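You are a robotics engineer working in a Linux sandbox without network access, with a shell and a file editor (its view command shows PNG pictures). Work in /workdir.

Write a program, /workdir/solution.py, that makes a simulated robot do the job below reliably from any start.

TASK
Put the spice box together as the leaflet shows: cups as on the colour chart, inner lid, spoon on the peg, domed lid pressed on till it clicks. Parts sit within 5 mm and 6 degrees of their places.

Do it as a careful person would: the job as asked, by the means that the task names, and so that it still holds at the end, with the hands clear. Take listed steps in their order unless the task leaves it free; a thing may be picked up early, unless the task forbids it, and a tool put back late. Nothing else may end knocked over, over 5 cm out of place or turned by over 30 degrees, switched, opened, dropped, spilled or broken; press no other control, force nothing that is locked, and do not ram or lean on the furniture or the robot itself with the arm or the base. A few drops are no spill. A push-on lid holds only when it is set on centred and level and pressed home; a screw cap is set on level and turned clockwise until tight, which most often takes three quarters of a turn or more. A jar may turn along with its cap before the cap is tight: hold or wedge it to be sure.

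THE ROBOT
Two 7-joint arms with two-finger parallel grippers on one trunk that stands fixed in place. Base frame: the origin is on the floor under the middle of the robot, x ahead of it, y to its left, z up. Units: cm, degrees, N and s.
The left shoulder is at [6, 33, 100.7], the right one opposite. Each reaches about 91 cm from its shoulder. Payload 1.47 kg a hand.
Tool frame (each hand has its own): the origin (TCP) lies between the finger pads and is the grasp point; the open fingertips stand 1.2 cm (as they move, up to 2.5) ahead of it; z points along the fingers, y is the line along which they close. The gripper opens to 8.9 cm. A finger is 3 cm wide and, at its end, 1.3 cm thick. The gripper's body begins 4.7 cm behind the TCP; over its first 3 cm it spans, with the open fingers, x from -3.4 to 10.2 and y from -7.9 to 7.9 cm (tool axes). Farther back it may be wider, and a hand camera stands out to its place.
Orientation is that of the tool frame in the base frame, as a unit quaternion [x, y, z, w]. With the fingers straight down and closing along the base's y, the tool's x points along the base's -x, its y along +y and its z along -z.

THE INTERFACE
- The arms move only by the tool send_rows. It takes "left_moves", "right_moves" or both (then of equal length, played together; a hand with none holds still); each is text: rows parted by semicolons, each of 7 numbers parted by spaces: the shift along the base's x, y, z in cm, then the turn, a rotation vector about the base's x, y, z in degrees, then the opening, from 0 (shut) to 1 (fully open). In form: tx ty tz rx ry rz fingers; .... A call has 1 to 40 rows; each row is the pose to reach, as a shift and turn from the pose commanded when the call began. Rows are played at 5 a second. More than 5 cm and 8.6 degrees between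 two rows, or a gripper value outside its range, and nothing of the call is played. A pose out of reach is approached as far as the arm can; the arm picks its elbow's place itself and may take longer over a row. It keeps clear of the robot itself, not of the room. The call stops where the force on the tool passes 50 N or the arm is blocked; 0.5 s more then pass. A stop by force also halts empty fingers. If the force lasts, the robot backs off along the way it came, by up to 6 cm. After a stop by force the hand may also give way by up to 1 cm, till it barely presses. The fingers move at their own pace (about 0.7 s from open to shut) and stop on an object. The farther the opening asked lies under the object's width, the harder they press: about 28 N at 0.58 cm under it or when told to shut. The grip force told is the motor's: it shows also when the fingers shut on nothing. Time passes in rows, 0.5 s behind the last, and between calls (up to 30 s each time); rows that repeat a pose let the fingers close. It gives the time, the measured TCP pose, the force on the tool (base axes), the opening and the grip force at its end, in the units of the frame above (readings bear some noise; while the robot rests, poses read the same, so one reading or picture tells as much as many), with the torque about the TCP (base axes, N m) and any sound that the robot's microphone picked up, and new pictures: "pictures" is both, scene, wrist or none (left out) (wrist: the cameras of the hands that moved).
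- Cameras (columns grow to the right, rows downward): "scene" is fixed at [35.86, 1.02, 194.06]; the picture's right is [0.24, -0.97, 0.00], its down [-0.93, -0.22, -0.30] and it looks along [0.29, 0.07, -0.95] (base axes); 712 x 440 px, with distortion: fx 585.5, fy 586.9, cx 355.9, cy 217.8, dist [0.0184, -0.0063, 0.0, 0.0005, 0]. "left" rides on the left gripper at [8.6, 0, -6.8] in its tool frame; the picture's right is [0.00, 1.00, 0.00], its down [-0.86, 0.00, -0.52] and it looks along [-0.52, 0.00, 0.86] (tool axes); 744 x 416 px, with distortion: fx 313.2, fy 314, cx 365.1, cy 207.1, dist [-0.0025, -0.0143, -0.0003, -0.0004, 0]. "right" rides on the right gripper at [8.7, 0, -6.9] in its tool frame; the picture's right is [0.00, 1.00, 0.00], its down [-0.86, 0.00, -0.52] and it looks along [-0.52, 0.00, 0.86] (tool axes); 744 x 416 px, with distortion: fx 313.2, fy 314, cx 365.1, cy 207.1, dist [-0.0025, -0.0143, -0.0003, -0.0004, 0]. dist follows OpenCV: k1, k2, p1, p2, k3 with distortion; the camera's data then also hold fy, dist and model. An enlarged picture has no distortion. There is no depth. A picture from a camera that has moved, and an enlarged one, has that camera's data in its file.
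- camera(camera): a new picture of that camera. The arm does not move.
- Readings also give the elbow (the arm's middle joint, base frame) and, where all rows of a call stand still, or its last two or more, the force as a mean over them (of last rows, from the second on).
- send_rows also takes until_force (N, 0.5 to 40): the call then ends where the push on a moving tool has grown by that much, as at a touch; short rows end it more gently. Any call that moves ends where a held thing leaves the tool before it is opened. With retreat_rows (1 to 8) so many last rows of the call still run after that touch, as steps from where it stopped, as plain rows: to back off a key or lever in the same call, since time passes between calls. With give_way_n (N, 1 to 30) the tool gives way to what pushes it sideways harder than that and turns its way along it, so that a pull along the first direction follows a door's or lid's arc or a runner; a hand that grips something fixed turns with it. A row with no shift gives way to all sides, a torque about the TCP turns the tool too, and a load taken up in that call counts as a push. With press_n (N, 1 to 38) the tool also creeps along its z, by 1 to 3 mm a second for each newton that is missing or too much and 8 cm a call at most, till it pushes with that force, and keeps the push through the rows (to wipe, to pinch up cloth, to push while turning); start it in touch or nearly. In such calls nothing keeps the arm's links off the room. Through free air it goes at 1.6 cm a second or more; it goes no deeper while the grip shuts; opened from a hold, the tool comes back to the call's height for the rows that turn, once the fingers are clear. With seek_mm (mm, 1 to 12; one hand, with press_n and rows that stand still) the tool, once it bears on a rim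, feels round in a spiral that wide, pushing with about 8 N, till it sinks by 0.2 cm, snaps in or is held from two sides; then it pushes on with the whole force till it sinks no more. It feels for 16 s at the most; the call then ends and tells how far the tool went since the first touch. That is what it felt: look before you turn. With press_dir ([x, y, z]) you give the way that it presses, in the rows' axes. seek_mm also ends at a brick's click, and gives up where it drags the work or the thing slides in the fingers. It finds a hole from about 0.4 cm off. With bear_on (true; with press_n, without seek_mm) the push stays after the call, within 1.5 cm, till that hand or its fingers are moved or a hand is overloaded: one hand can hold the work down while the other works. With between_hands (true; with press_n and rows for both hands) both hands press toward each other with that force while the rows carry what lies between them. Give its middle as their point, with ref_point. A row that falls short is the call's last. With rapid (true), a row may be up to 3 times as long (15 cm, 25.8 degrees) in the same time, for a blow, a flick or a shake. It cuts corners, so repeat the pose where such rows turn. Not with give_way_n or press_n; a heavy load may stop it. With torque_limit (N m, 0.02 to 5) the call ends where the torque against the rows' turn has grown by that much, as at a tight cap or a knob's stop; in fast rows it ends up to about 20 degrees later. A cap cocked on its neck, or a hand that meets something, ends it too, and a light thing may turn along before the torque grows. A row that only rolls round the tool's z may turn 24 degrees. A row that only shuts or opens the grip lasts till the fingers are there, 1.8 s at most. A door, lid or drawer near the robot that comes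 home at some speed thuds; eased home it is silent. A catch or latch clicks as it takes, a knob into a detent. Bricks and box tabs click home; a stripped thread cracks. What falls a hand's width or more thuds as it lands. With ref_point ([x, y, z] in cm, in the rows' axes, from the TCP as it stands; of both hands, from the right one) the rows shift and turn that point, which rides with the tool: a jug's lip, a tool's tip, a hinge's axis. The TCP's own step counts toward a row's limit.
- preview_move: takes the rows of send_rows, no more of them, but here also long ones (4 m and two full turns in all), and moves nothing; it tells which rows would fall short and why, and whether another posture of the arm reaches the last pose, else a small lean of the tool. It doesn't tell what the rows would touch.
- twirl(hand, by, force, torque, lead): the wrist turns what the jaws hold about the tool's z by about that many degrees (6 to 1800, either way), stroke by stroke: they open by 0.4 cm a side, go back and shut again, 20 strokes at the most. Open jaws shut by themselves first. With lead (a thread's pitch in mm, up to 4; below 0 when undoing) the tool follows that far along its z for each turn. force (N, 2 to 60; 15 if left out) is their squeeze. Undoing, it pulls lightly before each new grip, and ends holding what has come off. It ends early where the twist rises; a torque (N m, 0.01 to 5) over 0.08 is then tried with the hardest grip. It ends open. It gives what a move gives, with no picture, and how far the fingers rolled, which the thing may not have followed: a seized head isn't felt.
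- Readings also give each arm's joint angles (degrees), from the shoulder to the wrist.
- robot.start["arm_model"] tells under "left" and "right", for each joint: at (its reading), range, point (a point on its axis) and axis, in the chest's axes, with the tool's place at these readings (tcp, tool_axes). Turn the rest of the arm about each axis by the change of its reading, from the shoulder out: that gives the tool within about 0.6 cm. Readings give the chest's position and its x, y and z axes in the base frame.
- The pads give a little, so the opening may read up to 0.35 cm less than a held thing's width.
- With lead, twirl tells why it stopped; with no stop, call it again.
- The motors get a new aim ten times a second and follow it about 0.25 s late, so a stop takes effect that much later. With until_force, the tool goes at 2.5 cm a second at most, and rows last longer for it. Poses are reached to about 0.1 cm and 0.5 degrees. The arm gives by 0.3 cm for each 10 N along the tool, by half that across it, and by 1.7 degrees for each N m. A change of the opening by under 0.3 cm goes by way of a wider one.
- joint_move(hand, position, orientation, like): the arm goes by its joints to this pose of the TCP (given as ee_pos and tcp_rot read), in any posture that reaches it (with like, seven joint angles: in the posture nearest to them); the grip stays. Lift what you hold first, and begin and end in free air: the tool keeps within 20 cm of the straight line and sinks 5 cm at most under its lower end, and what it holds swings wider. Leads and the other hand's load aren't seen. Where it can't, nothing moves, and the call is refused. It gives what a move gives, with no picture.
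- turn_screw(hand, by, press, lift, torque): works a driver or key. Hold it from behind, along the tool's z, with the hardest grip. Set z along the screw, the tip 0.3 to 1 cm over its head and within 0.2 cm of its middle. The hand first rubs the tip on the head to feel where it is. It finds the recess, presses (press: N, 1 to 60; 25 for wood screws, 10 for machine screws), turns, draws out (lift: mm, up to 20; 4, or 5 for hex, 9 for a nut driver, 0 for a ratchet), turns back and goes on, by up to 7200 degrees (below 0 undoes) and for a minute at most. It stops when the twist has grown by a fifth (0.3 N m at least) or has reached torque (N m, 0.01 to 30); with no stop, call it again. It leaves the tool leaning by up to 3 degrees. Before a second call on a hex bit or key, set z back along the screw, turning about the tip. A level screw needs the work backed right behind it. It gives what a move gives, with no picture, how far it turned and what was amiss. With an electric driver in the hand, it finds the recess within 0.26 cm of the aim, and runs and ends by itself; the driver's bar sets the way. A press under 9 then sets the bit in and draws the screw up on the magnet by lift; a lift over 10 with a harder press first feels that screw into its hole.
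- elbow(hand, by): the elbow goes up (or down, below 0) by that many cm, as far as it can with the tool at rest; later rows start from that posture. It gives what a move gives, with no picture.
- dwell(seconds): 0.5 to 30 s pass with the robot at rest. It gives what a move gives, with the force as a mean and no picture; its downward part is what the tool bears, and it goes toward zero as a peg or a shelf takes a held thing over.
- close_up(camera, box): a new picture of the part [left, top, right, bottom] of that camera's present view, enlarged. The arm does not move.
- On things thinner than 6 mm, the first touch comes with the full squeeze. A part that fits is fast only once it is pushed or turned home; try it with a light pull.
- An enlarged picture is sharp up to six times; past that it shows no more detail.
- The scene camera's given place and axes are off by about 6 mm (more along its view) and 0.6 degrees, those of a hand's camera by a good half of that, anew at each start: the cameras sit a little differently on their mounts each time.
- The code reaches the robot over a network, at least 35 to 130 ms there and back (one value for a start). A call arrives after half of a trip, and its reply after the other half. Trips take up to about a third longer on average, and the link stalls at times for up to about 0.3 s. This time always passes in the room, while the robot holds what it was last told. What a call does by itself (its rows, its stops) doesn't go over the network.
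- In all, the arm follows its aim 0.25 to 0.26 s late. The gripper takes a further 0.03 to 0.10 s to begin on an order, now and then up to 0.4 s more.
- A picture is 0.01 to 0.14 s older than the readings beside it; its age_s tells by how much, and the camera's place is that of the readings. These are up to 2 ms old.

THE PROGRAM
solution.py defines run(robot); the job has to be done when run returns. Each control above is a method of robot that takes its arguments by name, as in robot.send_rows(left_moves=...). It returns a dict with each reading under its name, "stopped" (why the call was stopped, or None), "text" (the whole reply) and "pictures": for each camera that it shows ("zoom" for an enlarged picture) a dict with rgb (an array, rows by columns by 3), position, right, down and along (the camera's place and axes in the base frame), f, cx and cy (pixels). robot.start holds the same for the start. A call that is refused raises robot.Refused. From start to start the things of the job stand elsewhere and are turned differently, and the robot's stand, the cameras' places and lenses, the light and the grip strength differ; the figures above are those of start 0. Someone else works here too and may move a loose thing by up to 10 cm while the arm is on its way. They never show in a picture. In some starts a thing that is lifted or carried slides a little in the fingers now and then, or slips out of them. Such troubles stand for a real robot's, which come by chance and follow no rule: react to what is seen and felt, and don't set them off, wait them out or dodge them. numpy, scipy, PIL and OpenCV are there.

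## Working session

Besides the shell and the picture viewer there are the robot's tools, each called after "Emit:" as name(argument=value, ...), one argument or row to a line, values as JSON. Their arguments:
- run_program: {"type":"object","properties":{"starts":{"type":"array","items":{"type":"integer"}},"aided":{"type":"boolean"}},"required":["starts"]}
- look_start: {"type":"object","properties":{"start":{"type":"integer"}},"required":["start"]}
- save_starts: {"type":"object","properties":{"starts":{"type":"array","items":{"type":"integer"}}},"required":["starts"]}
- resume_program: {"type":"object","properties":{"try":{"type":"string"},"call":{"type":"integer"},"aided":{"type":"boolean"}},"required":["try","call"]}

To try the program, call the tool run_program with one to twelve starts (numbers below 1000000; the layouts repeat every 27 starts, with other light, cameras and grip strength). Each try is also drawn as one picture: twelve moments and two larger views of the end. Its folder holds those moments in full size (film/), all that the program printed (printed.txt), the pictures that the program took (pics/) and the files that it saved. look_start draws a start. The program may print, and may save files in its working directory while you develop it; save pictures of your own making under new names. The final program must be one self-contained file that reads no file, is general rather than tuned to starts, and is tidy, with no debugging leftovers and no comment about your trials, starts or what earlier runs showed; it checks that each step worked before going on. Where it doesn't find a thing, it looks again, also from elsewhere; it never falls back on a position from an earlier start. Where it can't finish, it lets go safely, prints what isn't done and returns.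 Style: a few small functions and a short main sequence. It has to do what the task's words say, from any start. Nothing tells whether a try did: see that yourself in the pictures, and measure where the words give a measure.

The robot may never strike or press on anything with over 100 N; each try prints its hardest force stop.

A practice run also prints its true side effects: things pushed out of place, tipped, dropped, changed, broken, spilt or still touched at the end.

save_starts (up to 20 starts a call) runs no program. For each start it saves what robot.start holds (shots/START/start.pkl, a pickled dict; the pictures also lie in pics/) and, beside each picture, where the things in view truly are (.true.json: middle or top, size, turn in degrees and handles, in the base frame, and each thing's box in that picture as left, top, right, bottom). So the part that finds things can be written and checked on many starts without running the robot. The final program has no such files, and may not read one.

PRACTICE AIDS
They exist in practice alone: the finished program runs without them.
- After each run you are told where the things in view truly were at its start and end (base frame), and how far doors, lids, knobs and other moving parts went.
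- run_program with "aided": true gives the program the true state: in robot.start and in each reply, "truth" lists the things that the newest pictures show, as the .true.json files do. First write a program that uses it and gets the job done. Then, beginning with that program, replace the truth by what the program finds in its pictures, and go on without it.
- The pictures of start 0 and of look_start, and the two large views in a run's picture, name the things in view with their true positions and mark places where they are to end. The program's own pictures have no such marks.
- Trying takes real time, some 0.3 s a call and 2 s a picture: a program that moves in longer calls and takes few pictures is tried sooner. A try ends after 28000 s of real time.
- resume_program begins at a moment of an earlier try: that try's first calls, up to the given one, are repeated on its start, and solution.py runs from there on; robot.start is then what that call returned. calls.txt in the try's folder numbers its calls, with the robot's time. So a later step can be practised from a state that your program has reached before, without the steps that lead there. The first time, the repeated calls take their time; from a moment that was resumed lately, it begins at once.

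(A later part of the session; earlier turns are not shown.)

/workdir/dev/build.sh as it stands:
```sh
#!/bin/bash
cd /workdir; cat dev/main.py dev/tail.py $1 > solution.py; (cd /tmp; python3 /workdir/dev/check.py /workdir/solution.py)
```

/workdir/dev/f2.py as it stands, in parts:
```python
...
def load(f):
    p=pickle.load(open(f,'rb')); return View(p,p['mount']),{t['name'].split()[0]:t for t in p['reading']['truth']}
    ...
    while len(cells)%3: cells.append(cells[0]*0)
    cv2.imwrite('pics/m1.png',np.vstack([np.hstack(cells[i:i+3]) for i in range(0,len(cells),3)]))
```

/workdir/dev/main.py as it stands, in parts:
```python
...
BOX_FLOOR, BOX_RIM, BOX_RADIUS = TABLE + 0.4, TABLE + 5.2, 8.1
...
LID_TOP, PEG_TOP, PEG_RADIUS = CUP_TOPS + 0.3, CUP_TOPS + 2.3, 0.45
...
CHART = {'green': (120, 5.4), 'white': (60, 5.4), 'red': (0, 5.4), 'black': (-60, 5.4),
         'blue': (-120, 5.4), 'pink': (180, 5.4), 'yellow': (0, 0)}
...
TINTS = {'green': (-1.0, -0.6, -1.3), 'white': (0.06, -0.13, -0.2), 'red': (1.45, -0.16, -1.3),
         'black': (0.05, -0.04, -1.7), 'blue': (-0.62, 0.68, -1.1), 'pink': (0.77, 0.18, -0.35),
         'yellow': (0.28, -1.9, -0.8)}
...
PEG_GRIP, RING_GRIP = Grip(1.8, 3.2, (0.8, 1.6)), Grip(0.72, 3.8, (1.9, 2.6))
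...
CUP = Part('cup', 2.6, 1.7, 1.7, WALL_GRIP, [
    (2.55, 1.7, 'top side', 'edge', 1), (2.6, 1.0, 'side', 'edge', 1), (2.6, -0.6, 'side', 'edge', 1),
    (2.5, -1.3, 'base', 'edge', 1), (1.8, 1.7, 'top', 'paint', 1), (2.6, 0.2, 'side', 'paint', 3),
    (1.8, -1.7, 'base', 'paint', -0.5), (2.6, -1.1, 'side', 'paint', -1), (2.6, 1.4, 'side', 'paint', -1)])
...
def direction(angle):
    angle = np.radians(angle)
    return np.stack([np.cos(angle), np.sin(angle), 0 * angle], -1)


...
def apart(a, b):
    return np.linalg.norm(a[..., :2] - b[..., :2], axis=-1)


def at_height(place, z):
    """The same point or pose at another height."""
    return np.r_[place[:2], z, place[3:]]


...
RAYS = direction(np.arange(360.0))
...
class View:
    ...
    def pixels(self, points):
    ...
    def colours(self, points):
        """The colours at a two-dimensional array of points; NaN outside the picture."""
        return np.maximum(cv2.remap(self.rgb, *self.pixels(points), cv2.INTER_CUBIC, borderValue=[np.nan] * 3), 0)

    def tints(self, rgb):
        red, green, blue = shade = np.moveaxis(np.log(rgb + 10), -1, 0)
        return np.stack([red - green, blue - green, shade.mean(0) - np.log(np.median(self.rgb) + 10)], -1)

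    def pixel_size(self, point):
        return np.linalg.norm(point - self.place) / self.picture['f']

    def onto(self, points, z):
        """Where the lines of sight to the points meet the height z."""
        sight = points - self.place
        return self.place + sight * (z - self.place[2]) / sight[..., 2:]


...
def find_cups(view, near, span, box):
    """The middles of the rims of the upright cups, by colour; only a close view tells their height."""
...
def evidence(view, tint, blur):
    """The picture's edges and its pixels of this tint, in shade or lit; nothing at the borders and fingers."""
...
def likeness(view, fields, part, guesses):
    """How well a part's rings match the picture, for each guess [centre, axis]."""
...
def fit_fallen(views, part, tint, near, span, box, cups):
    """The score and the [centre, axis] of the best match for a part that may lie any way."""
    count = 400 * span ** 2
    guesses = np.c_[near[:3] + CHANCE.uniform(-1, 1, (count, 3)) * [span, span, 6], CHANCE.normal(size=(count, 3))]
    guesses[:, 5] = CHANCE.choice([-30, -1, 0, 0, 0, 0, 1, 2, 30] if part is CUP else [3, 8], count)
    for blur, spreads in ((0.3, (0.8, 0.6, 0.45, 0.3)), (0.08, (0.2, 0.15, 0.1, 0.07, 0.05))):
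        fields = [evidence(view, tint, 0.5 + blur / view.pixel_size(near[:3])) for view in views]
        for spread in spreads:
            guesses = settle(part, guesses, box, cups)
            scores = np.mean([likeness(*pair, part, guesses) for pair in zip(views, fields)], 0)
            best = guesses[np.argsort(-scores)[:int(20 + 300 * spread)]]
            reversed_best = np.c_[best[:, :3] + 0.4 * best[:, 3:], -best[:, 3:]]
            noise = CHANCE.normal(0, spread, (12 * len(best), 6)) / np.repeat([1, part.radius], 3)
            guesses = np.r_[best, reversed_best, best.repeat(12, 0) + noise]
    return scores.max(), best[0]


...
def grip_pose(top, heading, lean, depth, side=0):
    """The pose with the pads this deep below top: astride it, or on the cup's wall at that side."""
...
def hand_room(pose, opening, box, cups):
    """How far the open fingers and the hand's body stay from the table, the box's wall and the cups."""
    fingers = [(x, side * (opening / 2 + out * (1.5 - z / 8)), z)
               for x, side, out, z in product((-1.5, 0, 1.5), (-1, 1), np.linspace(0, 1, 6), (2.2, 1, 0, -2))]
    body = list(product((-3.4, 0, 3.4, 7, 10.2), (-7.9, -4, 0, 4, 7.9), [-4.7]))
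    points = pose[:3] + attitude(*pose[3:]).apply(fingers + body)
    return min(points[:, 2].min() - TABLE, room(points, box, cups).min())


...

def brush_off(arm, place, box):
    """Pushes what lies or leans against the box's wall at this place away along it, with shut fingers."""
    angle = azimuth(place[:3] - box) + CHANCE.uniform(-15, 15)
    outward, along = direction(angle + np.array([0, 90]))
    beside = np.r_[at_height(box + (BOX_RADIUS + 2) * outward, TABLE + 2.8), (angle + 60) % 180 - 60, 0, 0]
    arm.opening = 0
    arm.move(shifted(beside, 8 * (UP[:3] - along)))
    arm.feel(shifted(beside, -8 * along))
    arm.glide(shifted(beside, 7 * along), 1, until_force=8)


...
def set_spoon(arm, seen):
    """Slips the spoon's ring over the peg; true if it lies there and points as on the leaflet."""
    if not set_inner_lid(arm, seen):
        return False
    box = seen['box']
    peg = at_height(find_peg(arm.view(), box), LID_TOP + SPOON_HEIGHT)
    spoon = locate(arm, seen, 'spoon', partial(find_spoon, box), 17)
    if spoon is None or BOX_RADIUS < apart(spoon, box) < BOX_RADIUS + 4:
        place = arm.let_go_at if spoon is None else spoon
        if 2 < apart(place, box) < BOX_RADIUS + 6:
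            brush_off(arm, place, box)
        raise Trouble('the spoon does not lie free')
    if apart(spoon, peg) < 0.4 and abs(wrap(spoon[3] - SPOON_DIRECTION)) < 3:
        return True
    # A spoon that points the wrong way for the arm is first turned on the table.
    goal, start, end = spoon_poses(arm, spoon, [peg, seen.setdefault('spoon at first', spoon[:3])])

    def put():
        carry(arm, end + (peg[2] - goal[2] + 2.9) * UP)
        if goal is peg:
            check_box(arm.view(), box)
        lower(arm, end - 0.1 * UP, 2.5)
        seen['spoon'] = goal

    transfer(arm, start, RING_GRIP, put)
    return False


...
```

Emit:
run_program(
  starts=[256,257,259,260,261,262],
  aided=true,
)

```text
start 256: the program ran to its end; ended at 881 s after 482 calls; force stops 0; side effects: none; picture: runs/029_start256/film.png
truly, at the start (base frame, cm): round spice box middle [65.0, 2.9, 76.6], turned -97.0 degrees; yellow spice cup middle [67.2, 17.6, 75.7], turned -68.0 degrees; red spice cup middle [68.8, 29.6, 75.7], turned -67.0 degrees; white spice cup middle [57.8, 30.2, 75.7], turned -81.0 degrees; green spice cup middle [55.6, 19.1, 75.7], turned -115.0 degrees; pink spice cup middle [71.4, 41.8, 75.7], turned -73.0 degrees; blue spice cup middle [59.9, 42.3, 75.7], turned -85.0 degrees; black spice cup middle [83.2, 17.2, 75.7], turned -122.0 degrees; brass inner lid middle [80.9, -17.0, 75.1], turned -83.0 degrees; spice spoon middle [52.7, -13.0, 74.5], turned -90.0 degrees; domed lid middle [61.3, -28.3, 76.6], turned -88.0 degrees
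truly, at the end (base frame, cm): round spice box middle [64.5, 2.4, 76.6], turned -96.0 degrees; yellow spice cup middle [67.2, 17.6, 75.7], turned -68.0 degrees; red spice cup middle [69.8, 3.1, 76.1], turned -100.0 degrees; white spice cup middle [66.5, 6.9, 77.3], turned -119.0 degrees; green spice cup middle [60.8, 6.4, 76.1], turned -125.0 degrees; pink spice cup middle [71.4, 41.8, 75.7], turned -73.0 degrees; blue spice cup middle [59.9, 42.3, 75.7], turned -85.0 degrees; black spice cup middle [67.2, -2.1, 76.1], turned -123.0 degrees; brass inner lid middle [80.9, -17.0, 75.1], turned -83.0 degrees; spice spoon middle [52.7, -13.0, 74.5], turned -90.0 degrees; domed lid middle [61.3, -28.3, 76.6], turned -88.0 degrees
Trying again: the grip missed.
Trying again: the part slipped out.
Trying again: the part does not go in.
Trying again: the cup sits askew in the fingers.
Trying again: the part slipped out.
Trying again: something is in the way of the fingers.
Trying again: something is in the way of the fingers.
Trying again: something is in the way of the fingers.
Trying again: something is in the way of the fingers.
Trying again: something is in the way of the fingers.
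Stopped: something is in the way of the fingers. Not done: the cups, the inner lid, the spoon, the domed lid

start 257: the program ran to its end; ended at 1113 s after 615 calls; force stops 0; side effects: none; picture: runs/029_start257/film.png
truly, at the start (base frame, cm): round spice box middle [69.3, 3.8, 76.6], turned -95.0 degrees; yellow spice cup middle [69.0, 18.2, 75.7], turned -99.0 degrees; red spice cup middle [67.6, 29.6, 75.7], turned -67.0 degrees; white spice cup middle [54.8, 29.7, 75.7], turned -60.0 degrees; green spice cup middle [56.7, 19.4, 75.7], turned -83.0 degrees; pink spice cup middle [68.3, 38.4, 75.7], turned -95.0 degrees; blue spice cup middle [60.0, 42.6, 75.7], turned -119.0 degrees; black spice cup middle [87.1, 15.5, 75.7], turned -109.0 degrees; brass inner lid middle [81.6, -20.4, 75.1], turned -106.0 degrees; spice spoon middle [57.1, -12.1, 74.5], turned -62.0 degrees; domed lid middle [60.4, -28.6, 76.6], turned -91.0 degrees
truly, at the end (base frame, cm): round spice box middle [69.6, 3.7, 76.6], turned -95.0 degrees; yellow spice cup middle [69.8, 3.9, 76.1], turned -109.0 degrees; red spice cup middle [75.0, 3.5, 76.1], turned 11.0 degrees; white spice cup middle [72.4, 8.4, 76.1], turned -80.0 degrees; green spice cup middle [67.0, 8.3, 76.1], turned -86.0 degrees; pink spice cup middle [64.2, 3.6, 76.1], turned 174.0 degrees; blue spice cup middle [67.0, -1.0, 76.1], turned -149.0 degrees; black spice cup middle [72.2, -1.0, 76.1], turned -110.0 degrees; brass inner lid middle [69.5, 3.9, 78.9], turned -83.0 degrees; spice spoon middle [69.4, 1.2, 78.6], turned -90.0 degrees; domed lid middle [69.6, 3.7, 80.8], turned -116.0 degrees
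Trying again: something is in the way of the fingers.
Trying again: the part slipped out.
Trying again: the part slipped out.
Trying again: the part slipped out.
Trying again: the part slipped out.
Trying again: the part slipped out.
Trying again: the inner lid lay askew.
Trying again: the part slipped out.
Trying again: the spoon does not lie free.
Trying again: the part slipped out.
Trying again: the domed lid lay askew.
The spice box is put together.

start 259: the program ran to its end; ended at 917 s after 542 calls; force stops 0; side effects: none; picture: runs/029_start259/film.png
truly, at the start (base frame, cm): round spice box middle [71.1, 3.6, 76.6], turned -67.0 degrees; yellow spice cup middle [67.0, 21.1, 75.7], turned -85.0 degrees; red spice cup middle [66.7, 29.3, 75.7], turned -86.0 degrees; white spice cup middle [56.0, 30.0, 75.7], turned -102.0 degrees; green spice cup middle [55.7, 11.8, 75.7], turned -82.0 degrees; pink spice cup middle [69.8, 38.8, 75.7], turned -118.0 degrees; blue spice cup middle [61.0, 41.9, 75.7], turned -108.0 degrees; black spice cup middle [81.3, 25.5, 75.7], turned -102.0 degrees; brass inner lid middle [79.4, -21.7, 75.1], turned -94.0 degrees; spice spoon middle [57.4, -3.2, 74.5], turned -92.0 degrees; domed lid middle [60.5, -30.0, 76.6], turned -92.0 degrees
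truly, at the end (base frame, cm): round spice box middle [71.5, 3.6, 76.6], turned -66.0 degrees; yellow spice cup middle [71.4, 3.8, 76.1], turned -62.0 degrees; red spice cup middle [76.9, 3.6, 76.1], turned 163.0 degrees; white spice cup middle [74.1, 8.2, 76.1], turned -134.0 degrees; green spice cup middle [68.9, 8.3, 76.1], turned -67.0 degrees; pink spice cup middle [66.2, 3.8, 76.1], turned 157.0 degrees; blue spice cup middle [68.9, -1.1, 76.1], turned -122.0 degrees; black spice cup middle [74.3, -1.0, 76.1], turned -62.0 degrees; brass inner lid middle [71.5, 3.5, 78.9], turned -75.0 degrees; spice spoon middle [65.4, -0.3, 79.2], turned -113.0 degrees; domed lid middle [60.5, -30.0, 76.6], turned -92.0 degrees
Trying again: the part slipped out.
Trying again: the part slipped out.
Trying again: stopped in row 9 (left hand): the held thing left the tool.
Trying again: the part slipped out.
Trying again: the part slipped out.
Trying again: something is in the way of the fingers.
Trying again: the part slipped out.
Trying again: the grip missed.
Trying again: the grip missed.
Trying again: the part slipped out.
Trying again: something is in the way of the fingers.
Trying again: something is in the way of the fingers.
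Trying again: something is in the way of the fingers.
Stopped: something is in the way of the fingers. Not done: the spoon, the domed lid

start 260: the program ran to its end; ended at 827 s after 436 calls; force stops 0; side effects: none; picture: runs/029_start260/film.png
truly, at the start (base frame, cm): round spice box middle [67.9, 6.5, 76.6], turned -84.0 degrees; yellow spice cup middle [68.3, 22.4, 75.7], turned -83.0 degrees; red spice cup middle [66.2, 30.6, 75.7], turned -85.0 degrees; white spice cup middle [58.0, 29.3, 75.7], turned -123.0 degrees; green spice cup middle [59.0, 20.9, 75.7], turned -87.0 degrees; pink spice cup middle [74.2, 40.5, 75.7], turned -88.0 degrees; blue spice cup middle [54.8, 41.0, 75.7], turned -67.0 degrees; black spice cup middle [80.6, 26.8, 75.7], turned -87.0 degrees; brass inner lid middle [79.5, -16.8, 75.1], turned -93.0 degrees; spice spoon middle [60.4, -15.5, 74.5], turned -111.0 degrees; domed lid middle [59.8, -30.6, 76.6], turned -89.0 degrees
truly, at the end (base frame, cm): round spice box middle [68.2, 6.0, 76.6], turned -83.0 degrees; yellow spice cup middle [68.3, 6.1, 76.1], turned -96.0 degrees; red spice cup middle [73.6, 6.2, 76.1], turned -162.0 degrees; white spice cup middle [70.9, 10.7, 76.1], turned -137.0 degrees; green spice cup middle [65.4, 10.6, 76.1], turned -75.0 degrees; pink spice cup middle [62.9, 5.9, 76.1], turned 173.0 degrees; blue spice cup middle [65.7, 1.3, 76.1], turned -92.0 degrees; black spice cup middle [70.9, 1.3, 76.1], turned -37.0 degrees; brass inner lid middle [68.0, 6.1, 78.9], turned -80.0 degrees; spice spoon middle [75.9, -0.9, 74.5], turned -106.0 degrees; domed lid middle [59.8, -30.6, 76.6], turned -89.0 degrees
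Trying again: the part slipped out.
Trying again: the part slipped out.
Trying again: the part does not go in.
Trying again: the part slipped out.
Trying again: the part slipped out.
Trying again: the spoon does not lie free.
Trying again: the spoon does not lie free.
Trying again: the arm fell short.
Trying again: the spoon does not lie free.
Trying again: the spoon does not lie free.
Stopped: the spoon does not lie free. Not done: the spoon, the domed lid

start 261: the program ran to its end; ended at 1882 s after 1105 calls; force stops 0; side effects: none; picture: runs/029_start261/film.png
truly, at the start (base frame, cm): round spice box middle [70.9, 6.7, 76.6], turned -93.0 degrees; yellow spice cup middle [69.8, 20.4, 75.7], turned -100.0 degrees; red spice cup middle [66.9, 29.4, 75.7], turned -87.0 degrees; white spice cup middle [55.7, 29.8, 75.7], turned -92.0 degrees; green spice cup middle [57.2, 22.3, 75.7], turned -107.0 degrees; pink spice cup middle [70.1, 40.0, 75.7], turned -118.0 degrees; blue spice cup middle [61.5, 39.6, 75.7], turned -116.0 degrees; black spice cup middle [76.4, 30.7, 75.7], turned -100.0 degrees; brass inner lid middle [78.0, -14.7, 75.1], turned -97.0 degrees; spice spoon middle [58.0, -4.9, 74.5], turned -107.0 degrees; domed lid middle [63.9, -34.1, 76.6], turned -89.0 degrees
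truly, at the end (base frame, cm): round spice box middle [70.9, 6.7, 76.6], turned -93.0 degrees; yellow spice cup middle [69.9, 19.5, 75.7], turned -99.0 degrees; red spice cup middle [76.2, 6.6, 76.1], turned -32.0 degrees; white spice cup middle [73.6, 11.3, 76.1], turned -121.0 degrees; green spice cup middle [68.0, 11.2, 76.1], turned -110.0 degrees; pink spice cup middle [72.3, 34.2, 76.6], turned -146.0 degrees; blue spice cup middle [68.1, 2.0, 76.1], turned -151.0 degrees; black spice cup middle [73.5, 2.0, 76.1], turned -64.0 degrees; brass inner lid middle [78.0, -14.7, 75.1], turned -97.0 degrees; spice spoon middle [58.0, -4.9, 74.5], turned -107.0 degrees; domed lid middle [63.9, -34.1, 76.6], turned -89.0 degrees
Trying again: the grip missed.
Trying again: the part slipped out.
Trying again: the part slipped out.
Trying again: the part slipped out.
Trying again: the cup is not to be seen.
Trying again: the cup is not to be seen.
Trying again: the cup is not to be seen.
Trying again: the cup is not to be seen.
Trying again: the cup is not to be seen.
Trying again: the cup is not to be seen.
Stopped: the cup is not to be seen. Not done: the cups, the inner lid, the spoon, the domed lid

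start 262: the program ran to its end; ended at 1599 s after 904 calls; force stops 0; side effects: none; picture: runs/029_start262/film.png
truly, at the start (base frame, cm): round spice box middle [71.4, 4.1, 76.6], turned -64.0 degrees; yellow spice cup middle [67.6, 21.0, 75.7], turned -84.0 degrees; red spice cup middle [69.0, 31.0, 75.7], turned -96.0 degrees; white spice cup middle [57.3, 29.9, 75.7], turned -102.0 degrees; green spice cup middle [54.7, 9.5, 75.7], turned -60.0 degrees; pink spice cup middle [77.0, 41.6, 75.7], turned -125.0 degrees; blue spice cup middle [58.0, 41.7, 75.7], turned -75.0 degrees; black spice cup middle [82.9, 22.8, 75.7], turned -62.0 degrees; brass inner lid middle [78.5, -17.0, 75.1], turned -90.0 degrees; spice spoon middle [56.6, -9.2, 74.5], turned -88.0 degrees; domed lid middle [59.9, -28.0, 76.6], turned -94.0 degrees
truly, at the end (base frame, cm): round spice box middle [71.1, 4.1, 76.6], turned -64.0 degrees; yellow spice cup middle [71.1, 4.2, 76.1], turned -78.0 degrees; red spice cup middle [76.4, 4.1, 76.1], turned -60.0 degrees; white spice cup middle [73.8, 8.8, 76.1], turned -117.0 degrees; green spice cup middle [68.6, 8.8, 76.1], turned -53.0 degrees; pink spice cup middle [65.9, 4.3, 76.1], turned 167.0 degrees; blue spice cup middle [68.5, -0.5, 76.1], turned -102.0 degrees; black spice cup middle [73.7, -0.6, 76.1], turned -19.0 degrees; brass inner lid middle [71.1, 4.2, 78.9], turned -15.0 degrees; spice spoon middle [77.2, -9.7, 74.5], turned -28.0 degrees; domed lid middle [59.9, -28.0, 76.6], turned -94.0 degrees
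Trying again: the part slipped out.
Trying again: the part slipped out.
Trying again: the arm fell short.
Trying again: the part slipped out.
Trying again: the part slipped out.
Trying again: the cup is not to be seen.
Trying again: the cup is not to be seen.
Trying again: the cup is not to be seen.
Trying again: the part slipped out.
Trying again: the inner lid lay askew.
Trying again: the part slipped out.
Trying again: the spoon does not lie free.
Trying again: the spoon does not lie free.
Trying again: something is in the way of the fingers.
Trying again: something is in the way of the fingers.
Trying again: something is in the way of the fingers.
Stopped: something is in the way of the fingers. Not done: the spoon, the domed lid
```

```bash
cd /workdir && F='SABO|fallen|righting|TROUBLE (pick|lower|carry|locate )|TILTED|STOP|NOT|brushed|picked'; echo == 256; grep -E "$F|in box" runs/029_start256/log.txt | awk '$1>110' | cut -c1-165 | head -60
```

```text
== 256
115 185.1 picked [ 0.02  0.01  0.04 -0.09 -0.35  0.4 ] w 0.99 f 27.9
119 193.0 SABOTAGE move_cup [69.05  3.59 84.42] w 0.0
124 199.5 TILTED black spice cup [70.1, 3.2, 79.6] 30 -96.0
125 199.5 in box white [-0.08  0.04] green [0.1  0.02]
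141 226.0 NOT located black
147 235.3 fallen black near [69.05  3.59] 6 score 1.73 [70.14  3.39 79.65] tilt 32 az 172 err [0.04 0.19 0.05] true tilt 30
149 240.9 righting 1.9 [69.22  5.73 81.71 -9.66 32.96  1.14] [ 70.8   56.26  78.1  -55.     0.     0.  ] room 0.71
153 252.9 picked [ 0.02 -0.    0.07  0.19  0.29  0.01] w 0.89 f 28.5
163 273.7 in box red [-0.03  0.33] white [-0.16 -0.1 ] green [0.09 0.02]
169 287.9 picked [-0.03  0.1  -0.07 -0.   -0.   -0.  ] w 0.89 f 28.6
173 298.8 SABOTAGE move_cup [66.74 10.51 84.13] w 0.94
176 301.7 TILTED black spice cup [67.9, -1.4, 81.0] 13 -126.0
212 365.4 TROUBLE lower the part does not go in
222 387.8 in box red [-0.01  0.62] green [ 0.02 -0.03]
228 401.9 picked [ 0.07 -0.03 -0.01 -0.21  0.02  0.11] w 0.87 f 27.9
243 435.2 in box red [0.01 0.62] white [-0.25  0.06] green [ 0.03 -0.03]
249 449.3 picked [-0.01  0.04 -0.05 -0.19 -0.45  0.08] w 0.9 f 27.9
263 474.4 in box black [-0.08  0.07] red [-0.    0.62] green [ 0.02 -0.03]
269 485.0 picked [-0.01 -0.08 -0.05 -0.06 -0.11 -0.02] w 0.84 f 28.1
273 490.6 SABOTAGE move_cup [66.46  6.07 84.11] w 0.0
278 496.3 TILTED white spice cup [67.0, 7.5, 77.3] 54 -120.0
279 496.3 in box black [-0.08  0.08] red [0.01 0.59] green [-0.86 -0.62]
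297 525.7 NOT located white
303 534.6 fallen white near [66.46  6.07] 6 score 1.37 [66.86  7.93 77.37] tilt 126 az -50 err [-0.14  0.43  0.07] true tilt 54
305 540.0 righting 6.4 [ 67.96   6.6   78.38 -50.28  -6.54   0.14] [ 65.76  55.34  79.06 -55.    65.     0.  ] room -0.05
308 547.9 TROUBLE pick something is in the way of the fingers
315 559.5 in box black [-0.08  0.07] red [0.01 0.59] green [-0.85 -0.63]
331 590.3 NOT located white
337 599.4 fallen white near [68.04  6.58] 6 score 1.35 [66.74  7.96 77.53] tilt 126 az -52 err [-0.26  0.46  0.23] true tilt 54
339 604.4 righting 6.4 [ 67.64   7.86  78.66 -36.11   0.72 -21.62] [ 65.57  55.61  78.31 -55.    65.     0.  ] room -0.03
342 613.1 TROUBLE pick something is in the way of the fingers
349 624.7 in box black [-0.06  0.09] red [-0.02  0.58] green [-0.88 -0.65]
365 655.2 NOT located white
371 664.1 fallen white near [67.89  8.15] 6 score 1.29 [66.65  7.7  77.68] tilt 125 az -49 err [-0.25  0.3   0.38] true tilt 54
373 669.1 righting 6.4 [ 67.76   6.39  78.71 -49.65  -5.83  -0.18] [ 65.76  55.34  79.06 -55.    65.     0.  ] room -0.06
376 676.9 TROUBLE pick something is in the way of the fingers
383 687.5 in box red [-0.01  0.59] black [-0.06  0.09] green [-0.88 -0.65]
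399 719.2 NOT located white
405 728.2 fallen white near [67.76  6.44] 6 score 1.39 [66.69  7.83 77.53] tilt 124 az -51 err [-0.21  0.43  0.23] true tilt 54
407 733.3 righting 6.4 [ 66.99   8.37  78.56 -26.42  -1.57 -31.15] [ 65.38  55.89  77.58 -55.    65.     0.  ] room -0.03
410 742.6 TROUBLE pick something is in the way of the fingers
417 753.0 in box black [-0.01  0.14] red [-0.04  0.64] green [-0.94 -0.7 ]
433 785.0 NOT located white
439 795.8 fallen white near [67.21  8.67] 6 score 1.37 [66.48  7.46 77.5 ] tilt 124 az -51 err [-0.22  0.36  0.2 ] true tilt 54
441 801.3 righting 6.4 [ 66.71   7.87  78.61 -34.65   2.31 -23.19] [ 65.38  55.89  77.58 -55.    65.     0.  ] room -0.06
444 809.5 TROUBLE pick something is in the way of the fingers
451 821.0 in box black [0.01 0.13] red [-0.04  0.64] green [-0.95 -0.72]
467 850.9 NOT located white
473 859.8 fallen white near [67.03  8.26] 6 score 1.34 [66.4   7.43 77.57] tilt 124 az -53 err [-0.2   0.43  0.27] true tilt 54
475 864.8 righting 6.4 [ 66.46   7.93  78.66 -38.02  12.7  -21.52] [ 65.38  55.89  77.46 -55.    65.     0.  ] room -0.01
478 873.0 TROUBLE pick something is in the way of the fingers
```

```bash
cd /workdir && F='SABO|fallen|righting|TROUBLE (pick|lower|carry|locate )|TILTED|STOP|NOT|brushed|picked'; for s in 259 260 262; do echo == $s; sed -n '/SABOTAGE set_spoon/,$p' runs/029_start$s/log.txt | grep -E "$F|located spoon|plan|touch" | cut -c1-150 | head -24; done; echo == 261;  tac runs/029_start261/log.txt | sed '/SABOTAGE/q' | tac | grep -E "$F" | head -22 | cut -c1-165
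```

```text
== 259
466 793.3 SABOTAGE set_spoon [68.42  2.36 83.82] w 0.01
472 805.0 TILTED spice spoon [65.4, -0.3, 79.2] 11 -113.0
487 826.7 located spoon [  66.41    2.02   79.   -113.04] err [-0.04 -0.16]
487 826.7 plan [66.11  1.7  81.08 46.96 15.    0.  ] [71.29  2.92 81.08 70.   15.    0.  ]
490 834.8   touch 3 [ 0.15 -0.04  0.68] F [0.7, -0.3, 0.2] [0.06, -0.06, -0.06]
490 834.8 TROUBLE pick something is in the way of the fingers
501 849.0 located spoon [  66.45    2.06   79.   -113.04] err [-0.   -0.12]
501 849.0 plan [66.15  1.74 81.08 46.96 15.    0.  ] [71.26  2.93 81.08 70.   15.    0.  ]
504 856.9   touch 3 [ 0.23 -0.07  0.53] F [2.8, -0.9, 0.0] [0.03, -0.08, -0.05]
504 856.9 TROUBLE pick something is in the way of the fingers
521 878.8 located spoon [  66.42    2.06   79.   -113.59] err [-0.04 -0.13]
521 878.8 plan [66.11  1.74 81.08 46.41 15.    0.  ] [71.27  2.93 81.08 70.   15.    0.  ]
524 886.8   touch 3 [ 0.12 -0.01  0.7 ] F [0.9, 0.4, 1.1] [0.0, -0.04, -0.02]
524 886.8 TROUBLE pick something is in the way of the fingers
535 900.1 located spoon [  66.4     2.04   79.   -113.04] err [-0.06 -0.15]
535 900.1 plan [66.09  1.71 81.08 46.96 15.    0.  ] [71.24  2.94 81.08 70.   15.    0.  ]
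538 908.2   touch 3 [0.18 0.03 0.62] F [1.2, -0.5, 0.5] [-0.01, -0.05, -0.01]
538 908.2 TROUBLE pick something is in the way of the fingers
== 260
340 610.9 SABOTAGE set_spoon [66.78  3.04 83.89] w 0.0
345 617.7 TILTED spice spoon [64.8, -1.9, 77.7] 86 -35.0
364 656.0 NOT located spoon
368 676.8 brushed [66.78  3.04 83.89] [72.31 -5.5  76.95 75.46  0.11 -0.23]
381 701.3 located spoon [  76.49    1.48   74.9  -106.35] err [-0.06 -0.01]
385 715.6 brushed [76.49  1.48 74.9 ] [ 72.87  -4.85  76.73 -35.28   0.07   0.14]
394 730.4 located spoon [  76.55    1.76   74.9  -105.45] err [-0.09  0.06]
404 747.5 located spoon [  76.55    1.68   74.9  -105.45] err [-0.09 -0.01]
408 762.6 brushed [76.55  1.68 74.9 ] [ 72.54  -4.31  76.85 -40.96  -0.04   0.11]
417 776.0 located spoon [  76.58    1.78   74.9  -105.45] err [-0.07  0.09]
421 790.5 brushed [76.58  1.78 74.9 ] [ 72.67  -4.6   76.74 -37.2   -0.15   0.07]
430 804.9 located spoon [  76.53    1.8    74.9  -104.56] err [-0.12  0.11]
434 820.2 brushed [76.53  1.8  74.9 ] [ 72.71  -4.8   76.75 -36.36  -0.29   0.15]
== 262
797 1378.6 SABOTAGE set_spoon [66.58  0.5  83.92] w 0.01
802 1384.9 TILTED spice spoon [64.6, -1.8, 75.1] 59 -45.0
825 1429.6 NOT located spoon
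829 1449.5 brushed [66.58  0.5  83.92] [64.61 -4.44 76.86 32.74 -0.22  0.06]
840 1466.9 located spoon [ 66.63  -6.23  74.9  -26.57] err [0.03 0.05]
844 1484.8 brushed [66.63 -6.23 74.9 ] [72.93 -6.67 77.09 74.73 -0.    0.  ]
855 1501.4 located spoon [ 74.85  -8.41  74.9  -26.88] err [0.04 0.02]
855 1501.4 TROUBLE plan out of reach
855 1501.4 TROUBLE plan out of reach
855 1501.4 TROUBLE plan out of reach
855 1501.4 plan [74.63 -8.39 76.82 -6.88  6.    0.  ] [ 56.55  -6.21  76.82 -70.     6.     0.  ]
858 1511.2   touch 3 [-0.02  0.06  0.42] F [-0.2, -0.2, 1.1] [0.04, 0.0, -0.01]
858 1511.2 TROUBLE pick something is in the way of the fingers
869 1528.2 located spoon [ 74.86  -8.41  74.9  -26.88] err [0.04 0.03]
869 1528.2 TROUBLE plan out of reach
869 1528.2 TROUBLE plan out of reach
869 1528.2 TROUBLE plan out of reach
869 1528.2 plan [74.64 -8.38 76.82 -6.88  6.    0.  ] [ 56.55  -6.21  76.82 -70.     6.     0.  ]
872 1538.0   touch 3 [0.02 0.05 0.39] F [-0.1, 0.0, 0.3] [0.02, 0.01, 0.02]
872 1538.0 TROUBLE pick something is in the way of the fingers
883 1555.0 located spoon [ 74.87  -8.4   74.9  -27.5 ] err [0.05 0.04]
883 1555.0 TROUBLE plan out of reach
883 1555.0 TROUBLE plan out of reach
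883 1555.0 TROUBLE plan out of reach
== 261
233 401.4 SABOTAGE move_cup [68.9  27.44 84.08] w 0.0
238 407.3 TILTED pink spice cup [79.8, 35.3, 75.7] 180 46.0
253 432.6 NOT located pink
259 440.1 fallen pink near [68.9  27.44] 6 score 0.7 [69.59 19.87 78.69] tilt 160 az -57 err [-10.21 -15.43   2.99] true tilt 180
265 450.0 fallen pink near [70.83  6.6 ] 7 score 0.65 [76.14  6.69 79.02] tilt 168 az -72 err [ -3.66 -28.61   3.32] true tilt 180
273 463.4 fallen pink near [79.9  34.94] 3 score 1.53 [79.69 35.23 75.82] tilt 177 az 8 err [-0.11 -0.07  0.12] true tilt 180
275 467.9 righting 6.4 [ 79.54  35.41  77.   116.92 -10.88  -2.65] [ 71.38  34.89  77.46 -55.    65.     0.  ] room 0.36
280 484.8 picked [-0.03 -0.03  0.18  0.47 -0.07 -0.13] w 5.19 f 24.8
304 532.2 NOT located pink
310 539.4 fallen pink near [71.43 34.95] 6 score 0.47 [72.45 33.71 76.3 ] tilt 165 az 86 err [ 0.15 -0.49 -0.3 ] true tilt 90
316 550.0 fallen pink near [70.84  6.61] 7 score 0.62 [76.07  6.53 79.1 ] tilt 171 az -112 err [  3.77 -27.67   2.5 ] true tilt 90
324 564.1 fallen pink near [72.43 33.95] 3 score 0.47 [72.45 33.88 76.31] tilt 165 az 98 err [ 0.15 -0.32 -0.29] true tilt 90
330 573.5 fallen pink near [90.43 30.95] 3 score 0.14 [91.03 31.37 76.46] tilt 160 az 106 err [18.73 -2.83 -0.14] true tilt 90
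336 581.6 fallen pink near [89.93 18.95] 3 score 0.11 [89.99 14.99 76.61] tilt 89 az -179 err [ 17.69 -19.21   0.01] true tilt 90
342 589.7 fallen pink near [89.93  9.95] 3 score 0.42 [91.61 12.36 76.03] tilt 172 az 163 err [ 19.31 -21.84  -0.57] true tilt 90
350 604.3 fallen pink near [78. -7.] 3 score -0.04 [ 73.62 -11.79  76.36] tilt 163 az -150 err [  1.32 -45.99  -0.24] true tilt 90
356 613.6 fallen pink near [58. -7.] 3 score -0.03 [60.67 -5.83 76.1 ] tilt 170 az 148 err [-11.63 -40.03  -0.5 ] true tilt 90
368 634.1 fallen pink near [58.5 -3. ] 3 score -0.05 [60.87 -5.59 76.37] tilt 163 az -179 err [-11.43 -39.79  -0.23] true tilt 90
374 644.3 fallen pink near [ 72.5 -14. ] 3 score -0.17 [ 72.23 -13.2   76.72] tilt 85 az 161 err [ -0.07 -47.4    0.12] true tilt 90
382 657.3 fallen pink near [ 74. -11.] 3 score -0.1 [ 71.63 -14.8   76.82] tilt 98 az 2 err [ -0.67 -49.     0.22] true tilt 90
388 667.1 fallen pink near [90.  -6.5] 3 score 0.43 [90.85 -1.85 76.54] tilt 158 az -17 err [ 18.55 -36.05  -0.06] true tilt 90
396 682.8 fallen pink near [70.5 23. ] 3 score 0.55 [69.87 19.72 78.61] tilt 168 az -67 err [ -2.43 -14.48   2.01] true tilt 90
```

```bash
cd /workdir && python3 - <<'E'
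import sys,warnings; sys.path.insert(0,'dev'); warnings.simplefilter('ignore')
from f2 import *
cells=[]
for k in (306,308,310,320):
    v,T=load(glob.glob('runs/029_start261/p%d*.pkl'%k)[0]); c=np.array(T['pink']['centre']); x,y=v.pixels(c)
    cells.append(cv2.resize(cv2.getRectSubPix(v.rgb[:,:,::-1].astype(np.uint8),(130,130),(float(x),float(y))),None,fx=2,fy=2))
    p=c+[0,0,2.6]+0.3*RAYS[::30]; print(np.median(v.tints(v.colours(p[None])[0]),0),np.median(v.tints(v.rgb),(0,1)))
    cells.append(cv2.resize(cv2.getRectSubPix(np.dstack([evidence(v,TINTS['pink'],1)['paint']*255]*3).astype(np.uint8),(130,130),(float(x),float(y))),None,fx=2,fy=2))
# finger profile on the plane x=+1.5 of the tool
v,T=load('runs/028_start260/p375_set_spoon.pkl'); r=pickle.load(open('runs/028_start260/p375_set_spoon.pkl','rb'))['reading']
R=Rotation.from_quat(r['right_tcp_rot']); ys=np.arange(2,10,0.02); zs=np.arange(3,-5,-0.02)
g=np.stack(np.broadcast_arrays(1.5,-ys[None],zs[:,None]),-1); P=r['right_ee_pos']+R.apply(g.reshape(-1,3)).reshape(g.shape)
im=np.ascontiguousarray(np.clip(np.nan_to_num(v.colours(P))[:,:,::-1]*2.5,0,255).astype(np.uint8))
for y in range(2,10): cv2.line(im,((y-2)*50,0),((y-2)*50,400),(0,200,200)); cv2.putText(im,str(y),((y-2)*50+2,10),0,.4,(0,0,255))
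for z in range(3,-5,-1): cv2.line(im,(0,(3-z)*50),(400,(3-z)*50),(0,200,200)); cv2.putText(im,str(z),(2,(3-z)*50-2),0,.4,(0,0,255))
left=np.vstack([np.hstack(cells[0::2]),np.hstack(cells[1::2])])
cv2.imwrite('pics/m1.png',np.hstack([left,cv2.resize(im,(520,520))]))
E
```

```text
[0.57 0.12 0.53] [ 0.25 -0.25  0.02]
[0.44 0.11 0.67] [ 0.25 -0.25  0.02]
[0.43 0.12 0.69] [ 0.25 -0.25  0.04]
[0.59 0.12 0.54] [ 0.25 -0.25  0.03]
```

View /workdir/pics/m1.png

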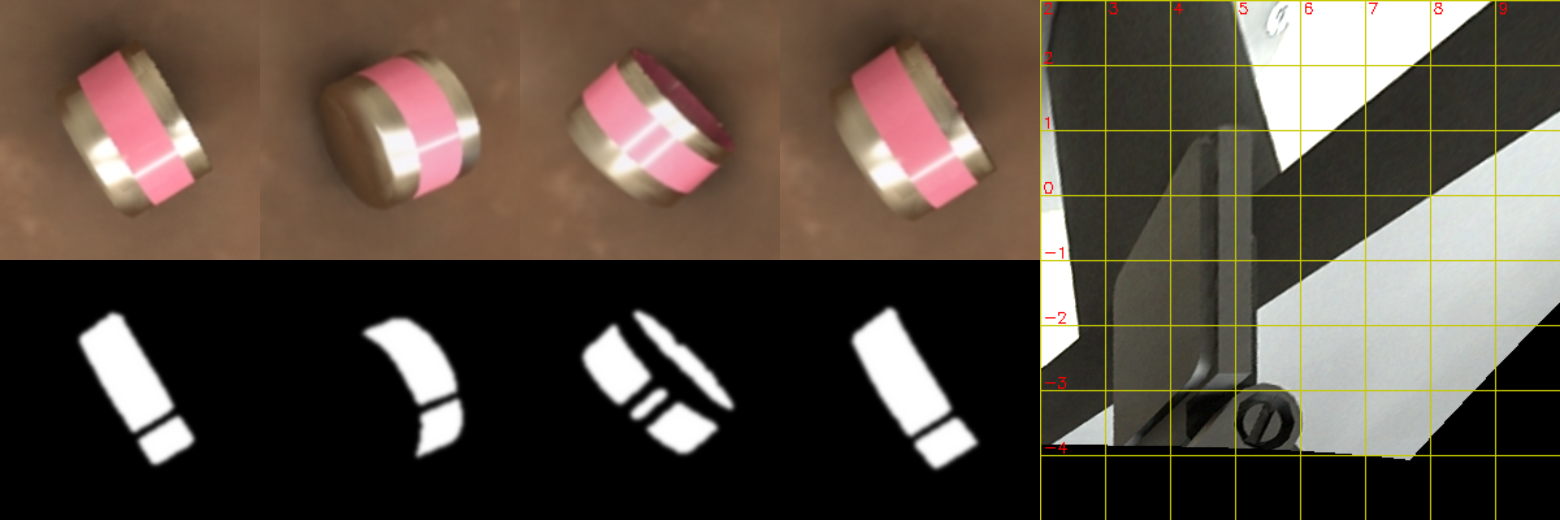

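```bash
cd /workdir && python3 - <<'E'
import sys,warnings; sys.path.insert(0,'dev'); warnings.simplefilter('ignore')
from f2 import *
vs=[];T={}
for k in (306,308,310):
    v,t=load(glob.glob('runs/029_start261/p%d*.pkl'%k)[0]); vs.append(v); T.update(t)
print({k:t['centre'] for k,t in T.items()})
box=np.array(T['round']['centre']); c=np.array(T['pink']['centre'])
cups=[np.array(T[k]['centre'])+[0,0,1.7] for k in CHART if k in T and k!='pink']
for i in range(3): print(fit_fallen(vs,CUP,TINTS['pink'],np.array([71.4,35,78.2]),6,box,cups))
G=np.array([np.r_[c,direction(a)] for a in range(0,360,10)])
for blur in (0.3,0.08):
    F=[evidence(v,TINTS['pink'],0.5+blur/v.pixel_size(c)) for v in vs]; print(np.mean([likeness(v,f,CUP,G) for v,f in zip(vs,F)],0))
for f in sorted(glob.glob('runs/029_start261/p2[89]*.pkl')+glob.glob('runs/029_start261/p30[0-4]*.pkl')):
    v,t=load(f); near=v.onto(v.place+v.axes[2],79.2); print(f[-20:],find_cups(v,near,30 if v.place[2]>107 else 13,box))
E
```

```text
{'round': [70.9, 6.7, 76.6], 'yellow': [69.9, 19.5, 75.7], 'red': [76.2, 6.6, 76.1], 'white': [73.6, 11.3, 76.1], 'green': [68.0, 11.2, 76.1], 'pink': [72.3, 34.2, 76.6], 'blue': [68.1, 2.0, 76.1], 'black': [73.5, 2.0, 76.1], 'brass': [78.0, -14.7, 75.1], 'spice': [58.0, -4.9, 74.5], 'domed': [63.9, -34.1, 76.6], 'leaflet': [98.0, 12.4, 87.3]}
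(np.float64(0.47381813779411436), array([72.41, 33.7 , 76.15,  0.03,  0.18, -0.98]))
(np.float64(0.47825335120722196), array([72.46, 33.69, 76.22,  0.02,  0.21, -0.98]))
(np.float64(0.48408167440702726), array([72.45, 33.76, 76.21,  0.  ,  0.21, -0.98]))
[-0.49 -0.63 -0.62 -0.62 -0.52 -0.51 -0.53 -0.42 -0.3  -0.2  -0.03  0.    0.03 -0.   -0.18 -0.35 -0.42 -0.48 -0.58 -0.69 -0.6  -0.65 -0.63 -0.59 -0.49 -0.42 -0.24 -0.1   0.05  0.22  0.54  0.43  0.26
 -0.1  -0.23 -0.38]
[-0.41 -0.52 -0.49 -0.54 -0.51 -0.52 -0.56 -0.53 -0.4  -0.27 -0.18 -0.12  0.03  0.17 -0.06 -0.25 -0.43 -0.56 -0.46 -0.56 -0.54 -0.43 -0.58 -0.57 -0.47 -0.43 -0.35 -0.22 -0.05  0.25  0.76  0.64  0.11
 -0.14 -0.3  -0.42]
_cups.locate_box.pkl {'black': array([73.45,  1.94, 77.8 ]), 'red': array([76.14,  6.55, 77.8 ]), 'white': array([73.52, 11.17, 77.8 ]), 'blue': array([68.07,  1.96, 77.8 ]), 'green': array([68.  , 11.15, 77.8 ])}
61/p290_set_cups.pkl {'black': array([73.46,  1.94, 77.8 ]), 'red': array([76.14,  6.55, 77.8 ]), 'white': array([73.51, 11.18, 77.8 ]), 'blue': array([68.08,  1.96, 77.8 ]), 'green': array([68.  , 11.15, 77.8 ])}
set_cups.set_cup.pkl {'yellow': array([69.81, 19.39, 77.4 ])}
set_cups.set_cup.pkl {'green': array([67.91, 11.15, 77.8 ]), 'black': array([73.4 ,  1.96, 77.8 ]), 'yellow': array([69.84, 19.38, 77.4 ]), 'white': array([73.43, 11.21, 77.8 ]), 'red': array([76.09,  6.59, 77.8 ]), 'blue': array([68.03,  1.98, 77.8 ])}
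set_cups.set_cup.pkl {'black': array([73.37,  1.93, 77.8 ]), 'yellow': array([69.8 , 19.38, 77.4 ]), 'white': array([73.39, 11.2 , 77.8 ]), 'green': array([67.86, 11.18, 77.8 ]), 'red': array([76.07,  6.57, 77.8 ]), 'blue': array([68.  ,  1.94, 77.8 ])}
set_cups.set_cup.pkl {'black': array([73.38,  1.94, 77.8 ]), 'red': array([76.07,  6.58, 77.8 ]), 'blue': array([68.01,  1.97, 77.8 ]), 'white': array([73.36, 11.06, 77.8 ]), 'yellow': array([69.8 , 19.39, 77.4 ])}
set_cups.set_cup.pkl {'yellow': array([69.87, 19.38, 77.4 ]), 'blue': array([68.07,  1.96, 77.8 ]), 'black': array([73.43,  1.93, 77.8 ]), 'white': array([73.48, 11.19, 77.8 ]), 'red': array([76.12,  6.55, 77.8 ]), 'green': array([67.98, 11.14, 77.8 ])}
set_cups.set_cup.pkl {'black': array([73.41,  1.93, 77.8 ]), 'blue': array([68.06,  2.01, 77.8 ]), 'red': array([76.1 ,  6.54, 77.8 ]), 'green': array([67.96, 11.19, 77.8 ]), 'white': array([73.48, 11.17, 77.8 ])}
set_cups.set_cup.pkl {'yellow': array([69.81, 19.39, 77.4 ])}
```

```bash
cd /workdir && python3 - <<'E'
s=open('dev/main.py').read()
def rep(a,b):
    global s
    assert s.count(a)==1,(s.count(a),a)
    s=s.replace(a,b)
rep('''            best = guesses[np.argsort(-scores)[:int(20 + 300 * spread)]]
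''','''            ranked = guesses[np.argsort(-scores)]
            best = np.concatenate([ranked[ranked[:, 5].round() == up][:int(20 + 300 * spread)] for up in (-1, 0, 1)])
''')
rep("return scores.max(), best[0]","return scores.max(), ranked[0]")
rep('''    fingers = [(x, side * (opening / 2 + out * (1.5 - z / 8)), z)
               for x, side, out, z in product((-1.5, 0, 1.5), (-1, 1), np.linspace(0, 1, 6), (2.2, 1, 0, -2))]
''','''    profile = (2.2, 1.3), (1, 1.3), (0, 1.3), (-1.3, 1.3), (-2.3, 3.3)
    fingers = [(x, side * (opening / 2 + out), z) for z, thickness in profile
               for x, side, out in product((-1.5, 0, 1.5), (-1, 1), np.arange(thickness, -0.1, -0.25))]
''')
rep('''    if spoon is None or BOX_RADIUS < apart(spoon, box) < BOX_RADIUS + 4:
''','''    if spoon is None or is_cramped(spoon, box):
''')
rep('''def brush_off(''','''def is_cramped(spoon, box):
    """Whether the spoon lies on the table too near the box for the fingers to come round its ring."""
    pose = grip_pose(spoon[:3], spoon[3], 0, RING_GRIP.depth)
    return spoon[2] < LID_TOP and hand_room(pose, RING_GRIP.opening, box, []) < 0.3


def brush_off(''')
rep("if 2 < apart(place, box) < BOX_RADIUS + 6:","if 2 < apart(place, box) < BOX_RADIUS + 7:")
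open('dev/main.py','w').write(s)
E
python3 - <<'E'
import sys,warnings,json; sys.path.insert(0,'/workdir/dev'); warnings.simplefilter('ignore')
import os; os.chdir('/workdir')
from f2 import *
vs=[];T={}
for k in (306,308,310):
    v,t=load(glob.glob('runs/029_start261/p%d*.pkl'%k)[0]); vs.append(v); T.update(t)
box=np.array(T['round']['centre']); c=np.array(T['pink']['centre'])
cups=[np.array(T[k]['centre'])+[0,0,1.7] for k in CHART if k in T and k!='pink']
for i in range(3): t0=time.time(); print(fit_fallen(vs,CUP,TINTS['pink'],np.array([71.4,35,78.2]),6,box,cups),time.time()-t0)
r=[]
for f in glob.glob('/workdir/shots/*/pics/*scene*.true.json'):
    d=json.load(open(f)); d=d if isinstance(d,list) else d.get('things',d); T={t['name']:t for t in d}; t=T['spice spoon']
    sp=np.r_[at_height(np.array(t['centre'])-2.7*direction(t['yaw']),74.9),t['yaw']]; box=np.array(T['round spice box']['centre'])
    r.append((is_cramped(sp,box),round(float(apart(sp,box)),1)))
print(sorted(r,key=lambda x:x[1])[:12])
E
python3 dev/g6.py | cut -c1-110;  python3 dev/f5.py 0.002; python3 dev/g7.py | tail -2
```

```text
(np.float64(1.1719624438085183), array([72.2 , 34.04, 76.6 ,  0.56, -0.83,  0.  ])) 9.544839859008789
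(np.float64(1.1819258772231895), array([72.32, 34.19, 76.61,  0.57, -0.82, -0.  ])) 8.957563877105713
(np.float64(1.1961059412748019), array([72.37, 34.18, 76.62,  0.58, -0.82,  0.01])) 6.739013671875
[(np.False_, 12.6), (np.False_, 12.6), (np.False_, 12.9), (np.False_, 13.8), (np.False_, 14.2), (np.False_, 14.3), (np.False_, 14.3), (np.False_, 15.1), (np.False_, 15.6), (np.False_, 15.6), (np.False_, 16.0), (np.False_, 16.0)]
250  80 white span 8 old 0.47 new 0.45 err [  2.03 -25.69   2.59] tilt 91 az 3 true 0 dist 26.4
250  86 white span 6 old 0.70 new 0.49 err [  1.86 -24.34   2.12] tilt 74 az 3 true 0 dist 22.9
250 145 white span 8 old 0.46 new 0.46 err [ -1.06 -10.52   1.66] tilt 94 az 6 true 90 dist 11.4
250 151 white span 6 old 0.51 new 0.91 err [-0.1   0.02  0.02] tilt 89 az -80 true 90 dist 4.0
250 159 white span 3 old 1.01 new 1.11 err [0.05 0.03 0.01] tilt 90 az -79 true 90 dist 0.1
250 259 black span 8 old 1.68 new 1.71 err [-0.2   0.02 -0.13] tilt 6 az -17 true 0 dist 3.9
250 359 pink span 8 old 0.54 new 0.61 err [ -1.82 -20.35  -0.09] tilt 174 az 29 true 0 dist 16.1
250 365 pink span 6 old 1.05 new 1.83 err [-0.07 -0.08  0.01] tilt 6 az 50 true 0 dist 1.1
251 102 white span 8 old 0.67 new 0.63 err [ -1.19 -11.6    1.3 ] tilt 94 az 3 true 90 dist 11.4
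251 108 white span 6 old 0.66 new 0.98 err [-0.09  0.08  0.02] tilt 89 az -74 true 90 dist 2.6
251 116 white span 3 old 0.77 new 1.19 err [-0.01  0.08  0.  ] tilt 89 az -76 true 90 dist 0.8
251 153 white span 8 old 0.64 new 0.61 err [ -0.23 -11.42   1.35] tilt 93 az 1 true 90 dist 11.7
251 159 white span 6 old 1.19 new 1.21 err [-0.06 -0.02  0.05] tilt 88 az -74 true 90 dist 2.6
251 234 white span 8 old 0.58 new 0.47 err [-18.97 -19.52   1.06] tilt 84 az 1 true 180 dist 22.0
251 240 white span 6 old -0.03 new 0.58 err [-11.23   3.56   2.96] tilt 170 az 80 true 180 dist 9.5
251 248 white span 3 old 1.21 new 1.18 err [-0.    0.1   0.22] tilt 175 az -22 true 180 dist 0.1
251 287 white span 8 old 0.60 new 0.51 err [-18.96 -19.37   1.22] tilt 82 az 3 true 180 dist 22.0
251 293 white span 6 old 1.19 new 1.16 err [-0.03  0.08  0.2 ] tilt 175 az -22 true 180 dist 2.2
252 100 white span 8 old 1.01 new 1.00 err [ 0.09 -0.14  0.38] tilt 157 az 74 true 22 dist 5.7
252 175 red span 8 old 1.31 new 1.32 err [0.1  0.13 0.01] tilt 34 az -112 true 33 dist 5.1
253 119 red span 8 old 0.49 new 0.49 err [  3.09 -19.79   3.35] tilt 161 az 52 true 0 dist 24.0
253 125 red span 6 old 0.39 new 0.42 err [  3.28 -19.72   3.53] tilt 167 az 54 true 0 dist 21.5
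253 133 red span 3 old -0.00 new -0.00 err [  7.15 -43.65   0.82] tilt 159 az -159 true 0 dist 42.0
253 141 red span 3 old 1.79 new 1.06 err [-0.1  -0.02  0.26] tilt 174 az 55 true 0 dist 0.0
254 115 red span 8 old 1.03 new 1.06 err [-0.22 -0.01  0.13] tilt 92 az -72 true 90 dist 4.8
254 148 red span 8 old 1.03 new 1.06 err [-0.17 -0.13  0.01] tilt 87 az -72 true 90 dist 4.8
255 159 white span 8 old 0.54 new 0.44 err [ -2.95 -12.17   0.98] tilt 87 az 0 true 0 dist 11.0
255 165 white span 6 old 0.93 new 1.02 err [-0.02 -0.14  0.74] tilt 176 az -7 true 0 dist 2.4
0.002 scores [0.48 0.53 0.94 0.97 1.21] err [0.16 0.37 0.54 1.13] neg [0.23 0.28 0.31 0.5  0.58] bad [('244black', np.float64(0.48), np.float64(1.1), 9), ('244pink', np.float64(0.53), np.float64(0.5), 13)]
[-0.06 -0.    0.08  0.15  0.2   0.22  0.23  0.28  0.29  0.3   0.3   0.3   0.31  0.31  0.31  0.35  0.35  0.36  0.38  0.41  0.42  0.44  0.44  0.45  0.49  0.5   0.51  0.52  0.52  0.54  0.54  0.6   0.61
  0.63  0.65  0.72  0.77  0.78  0.81  1.29]
```

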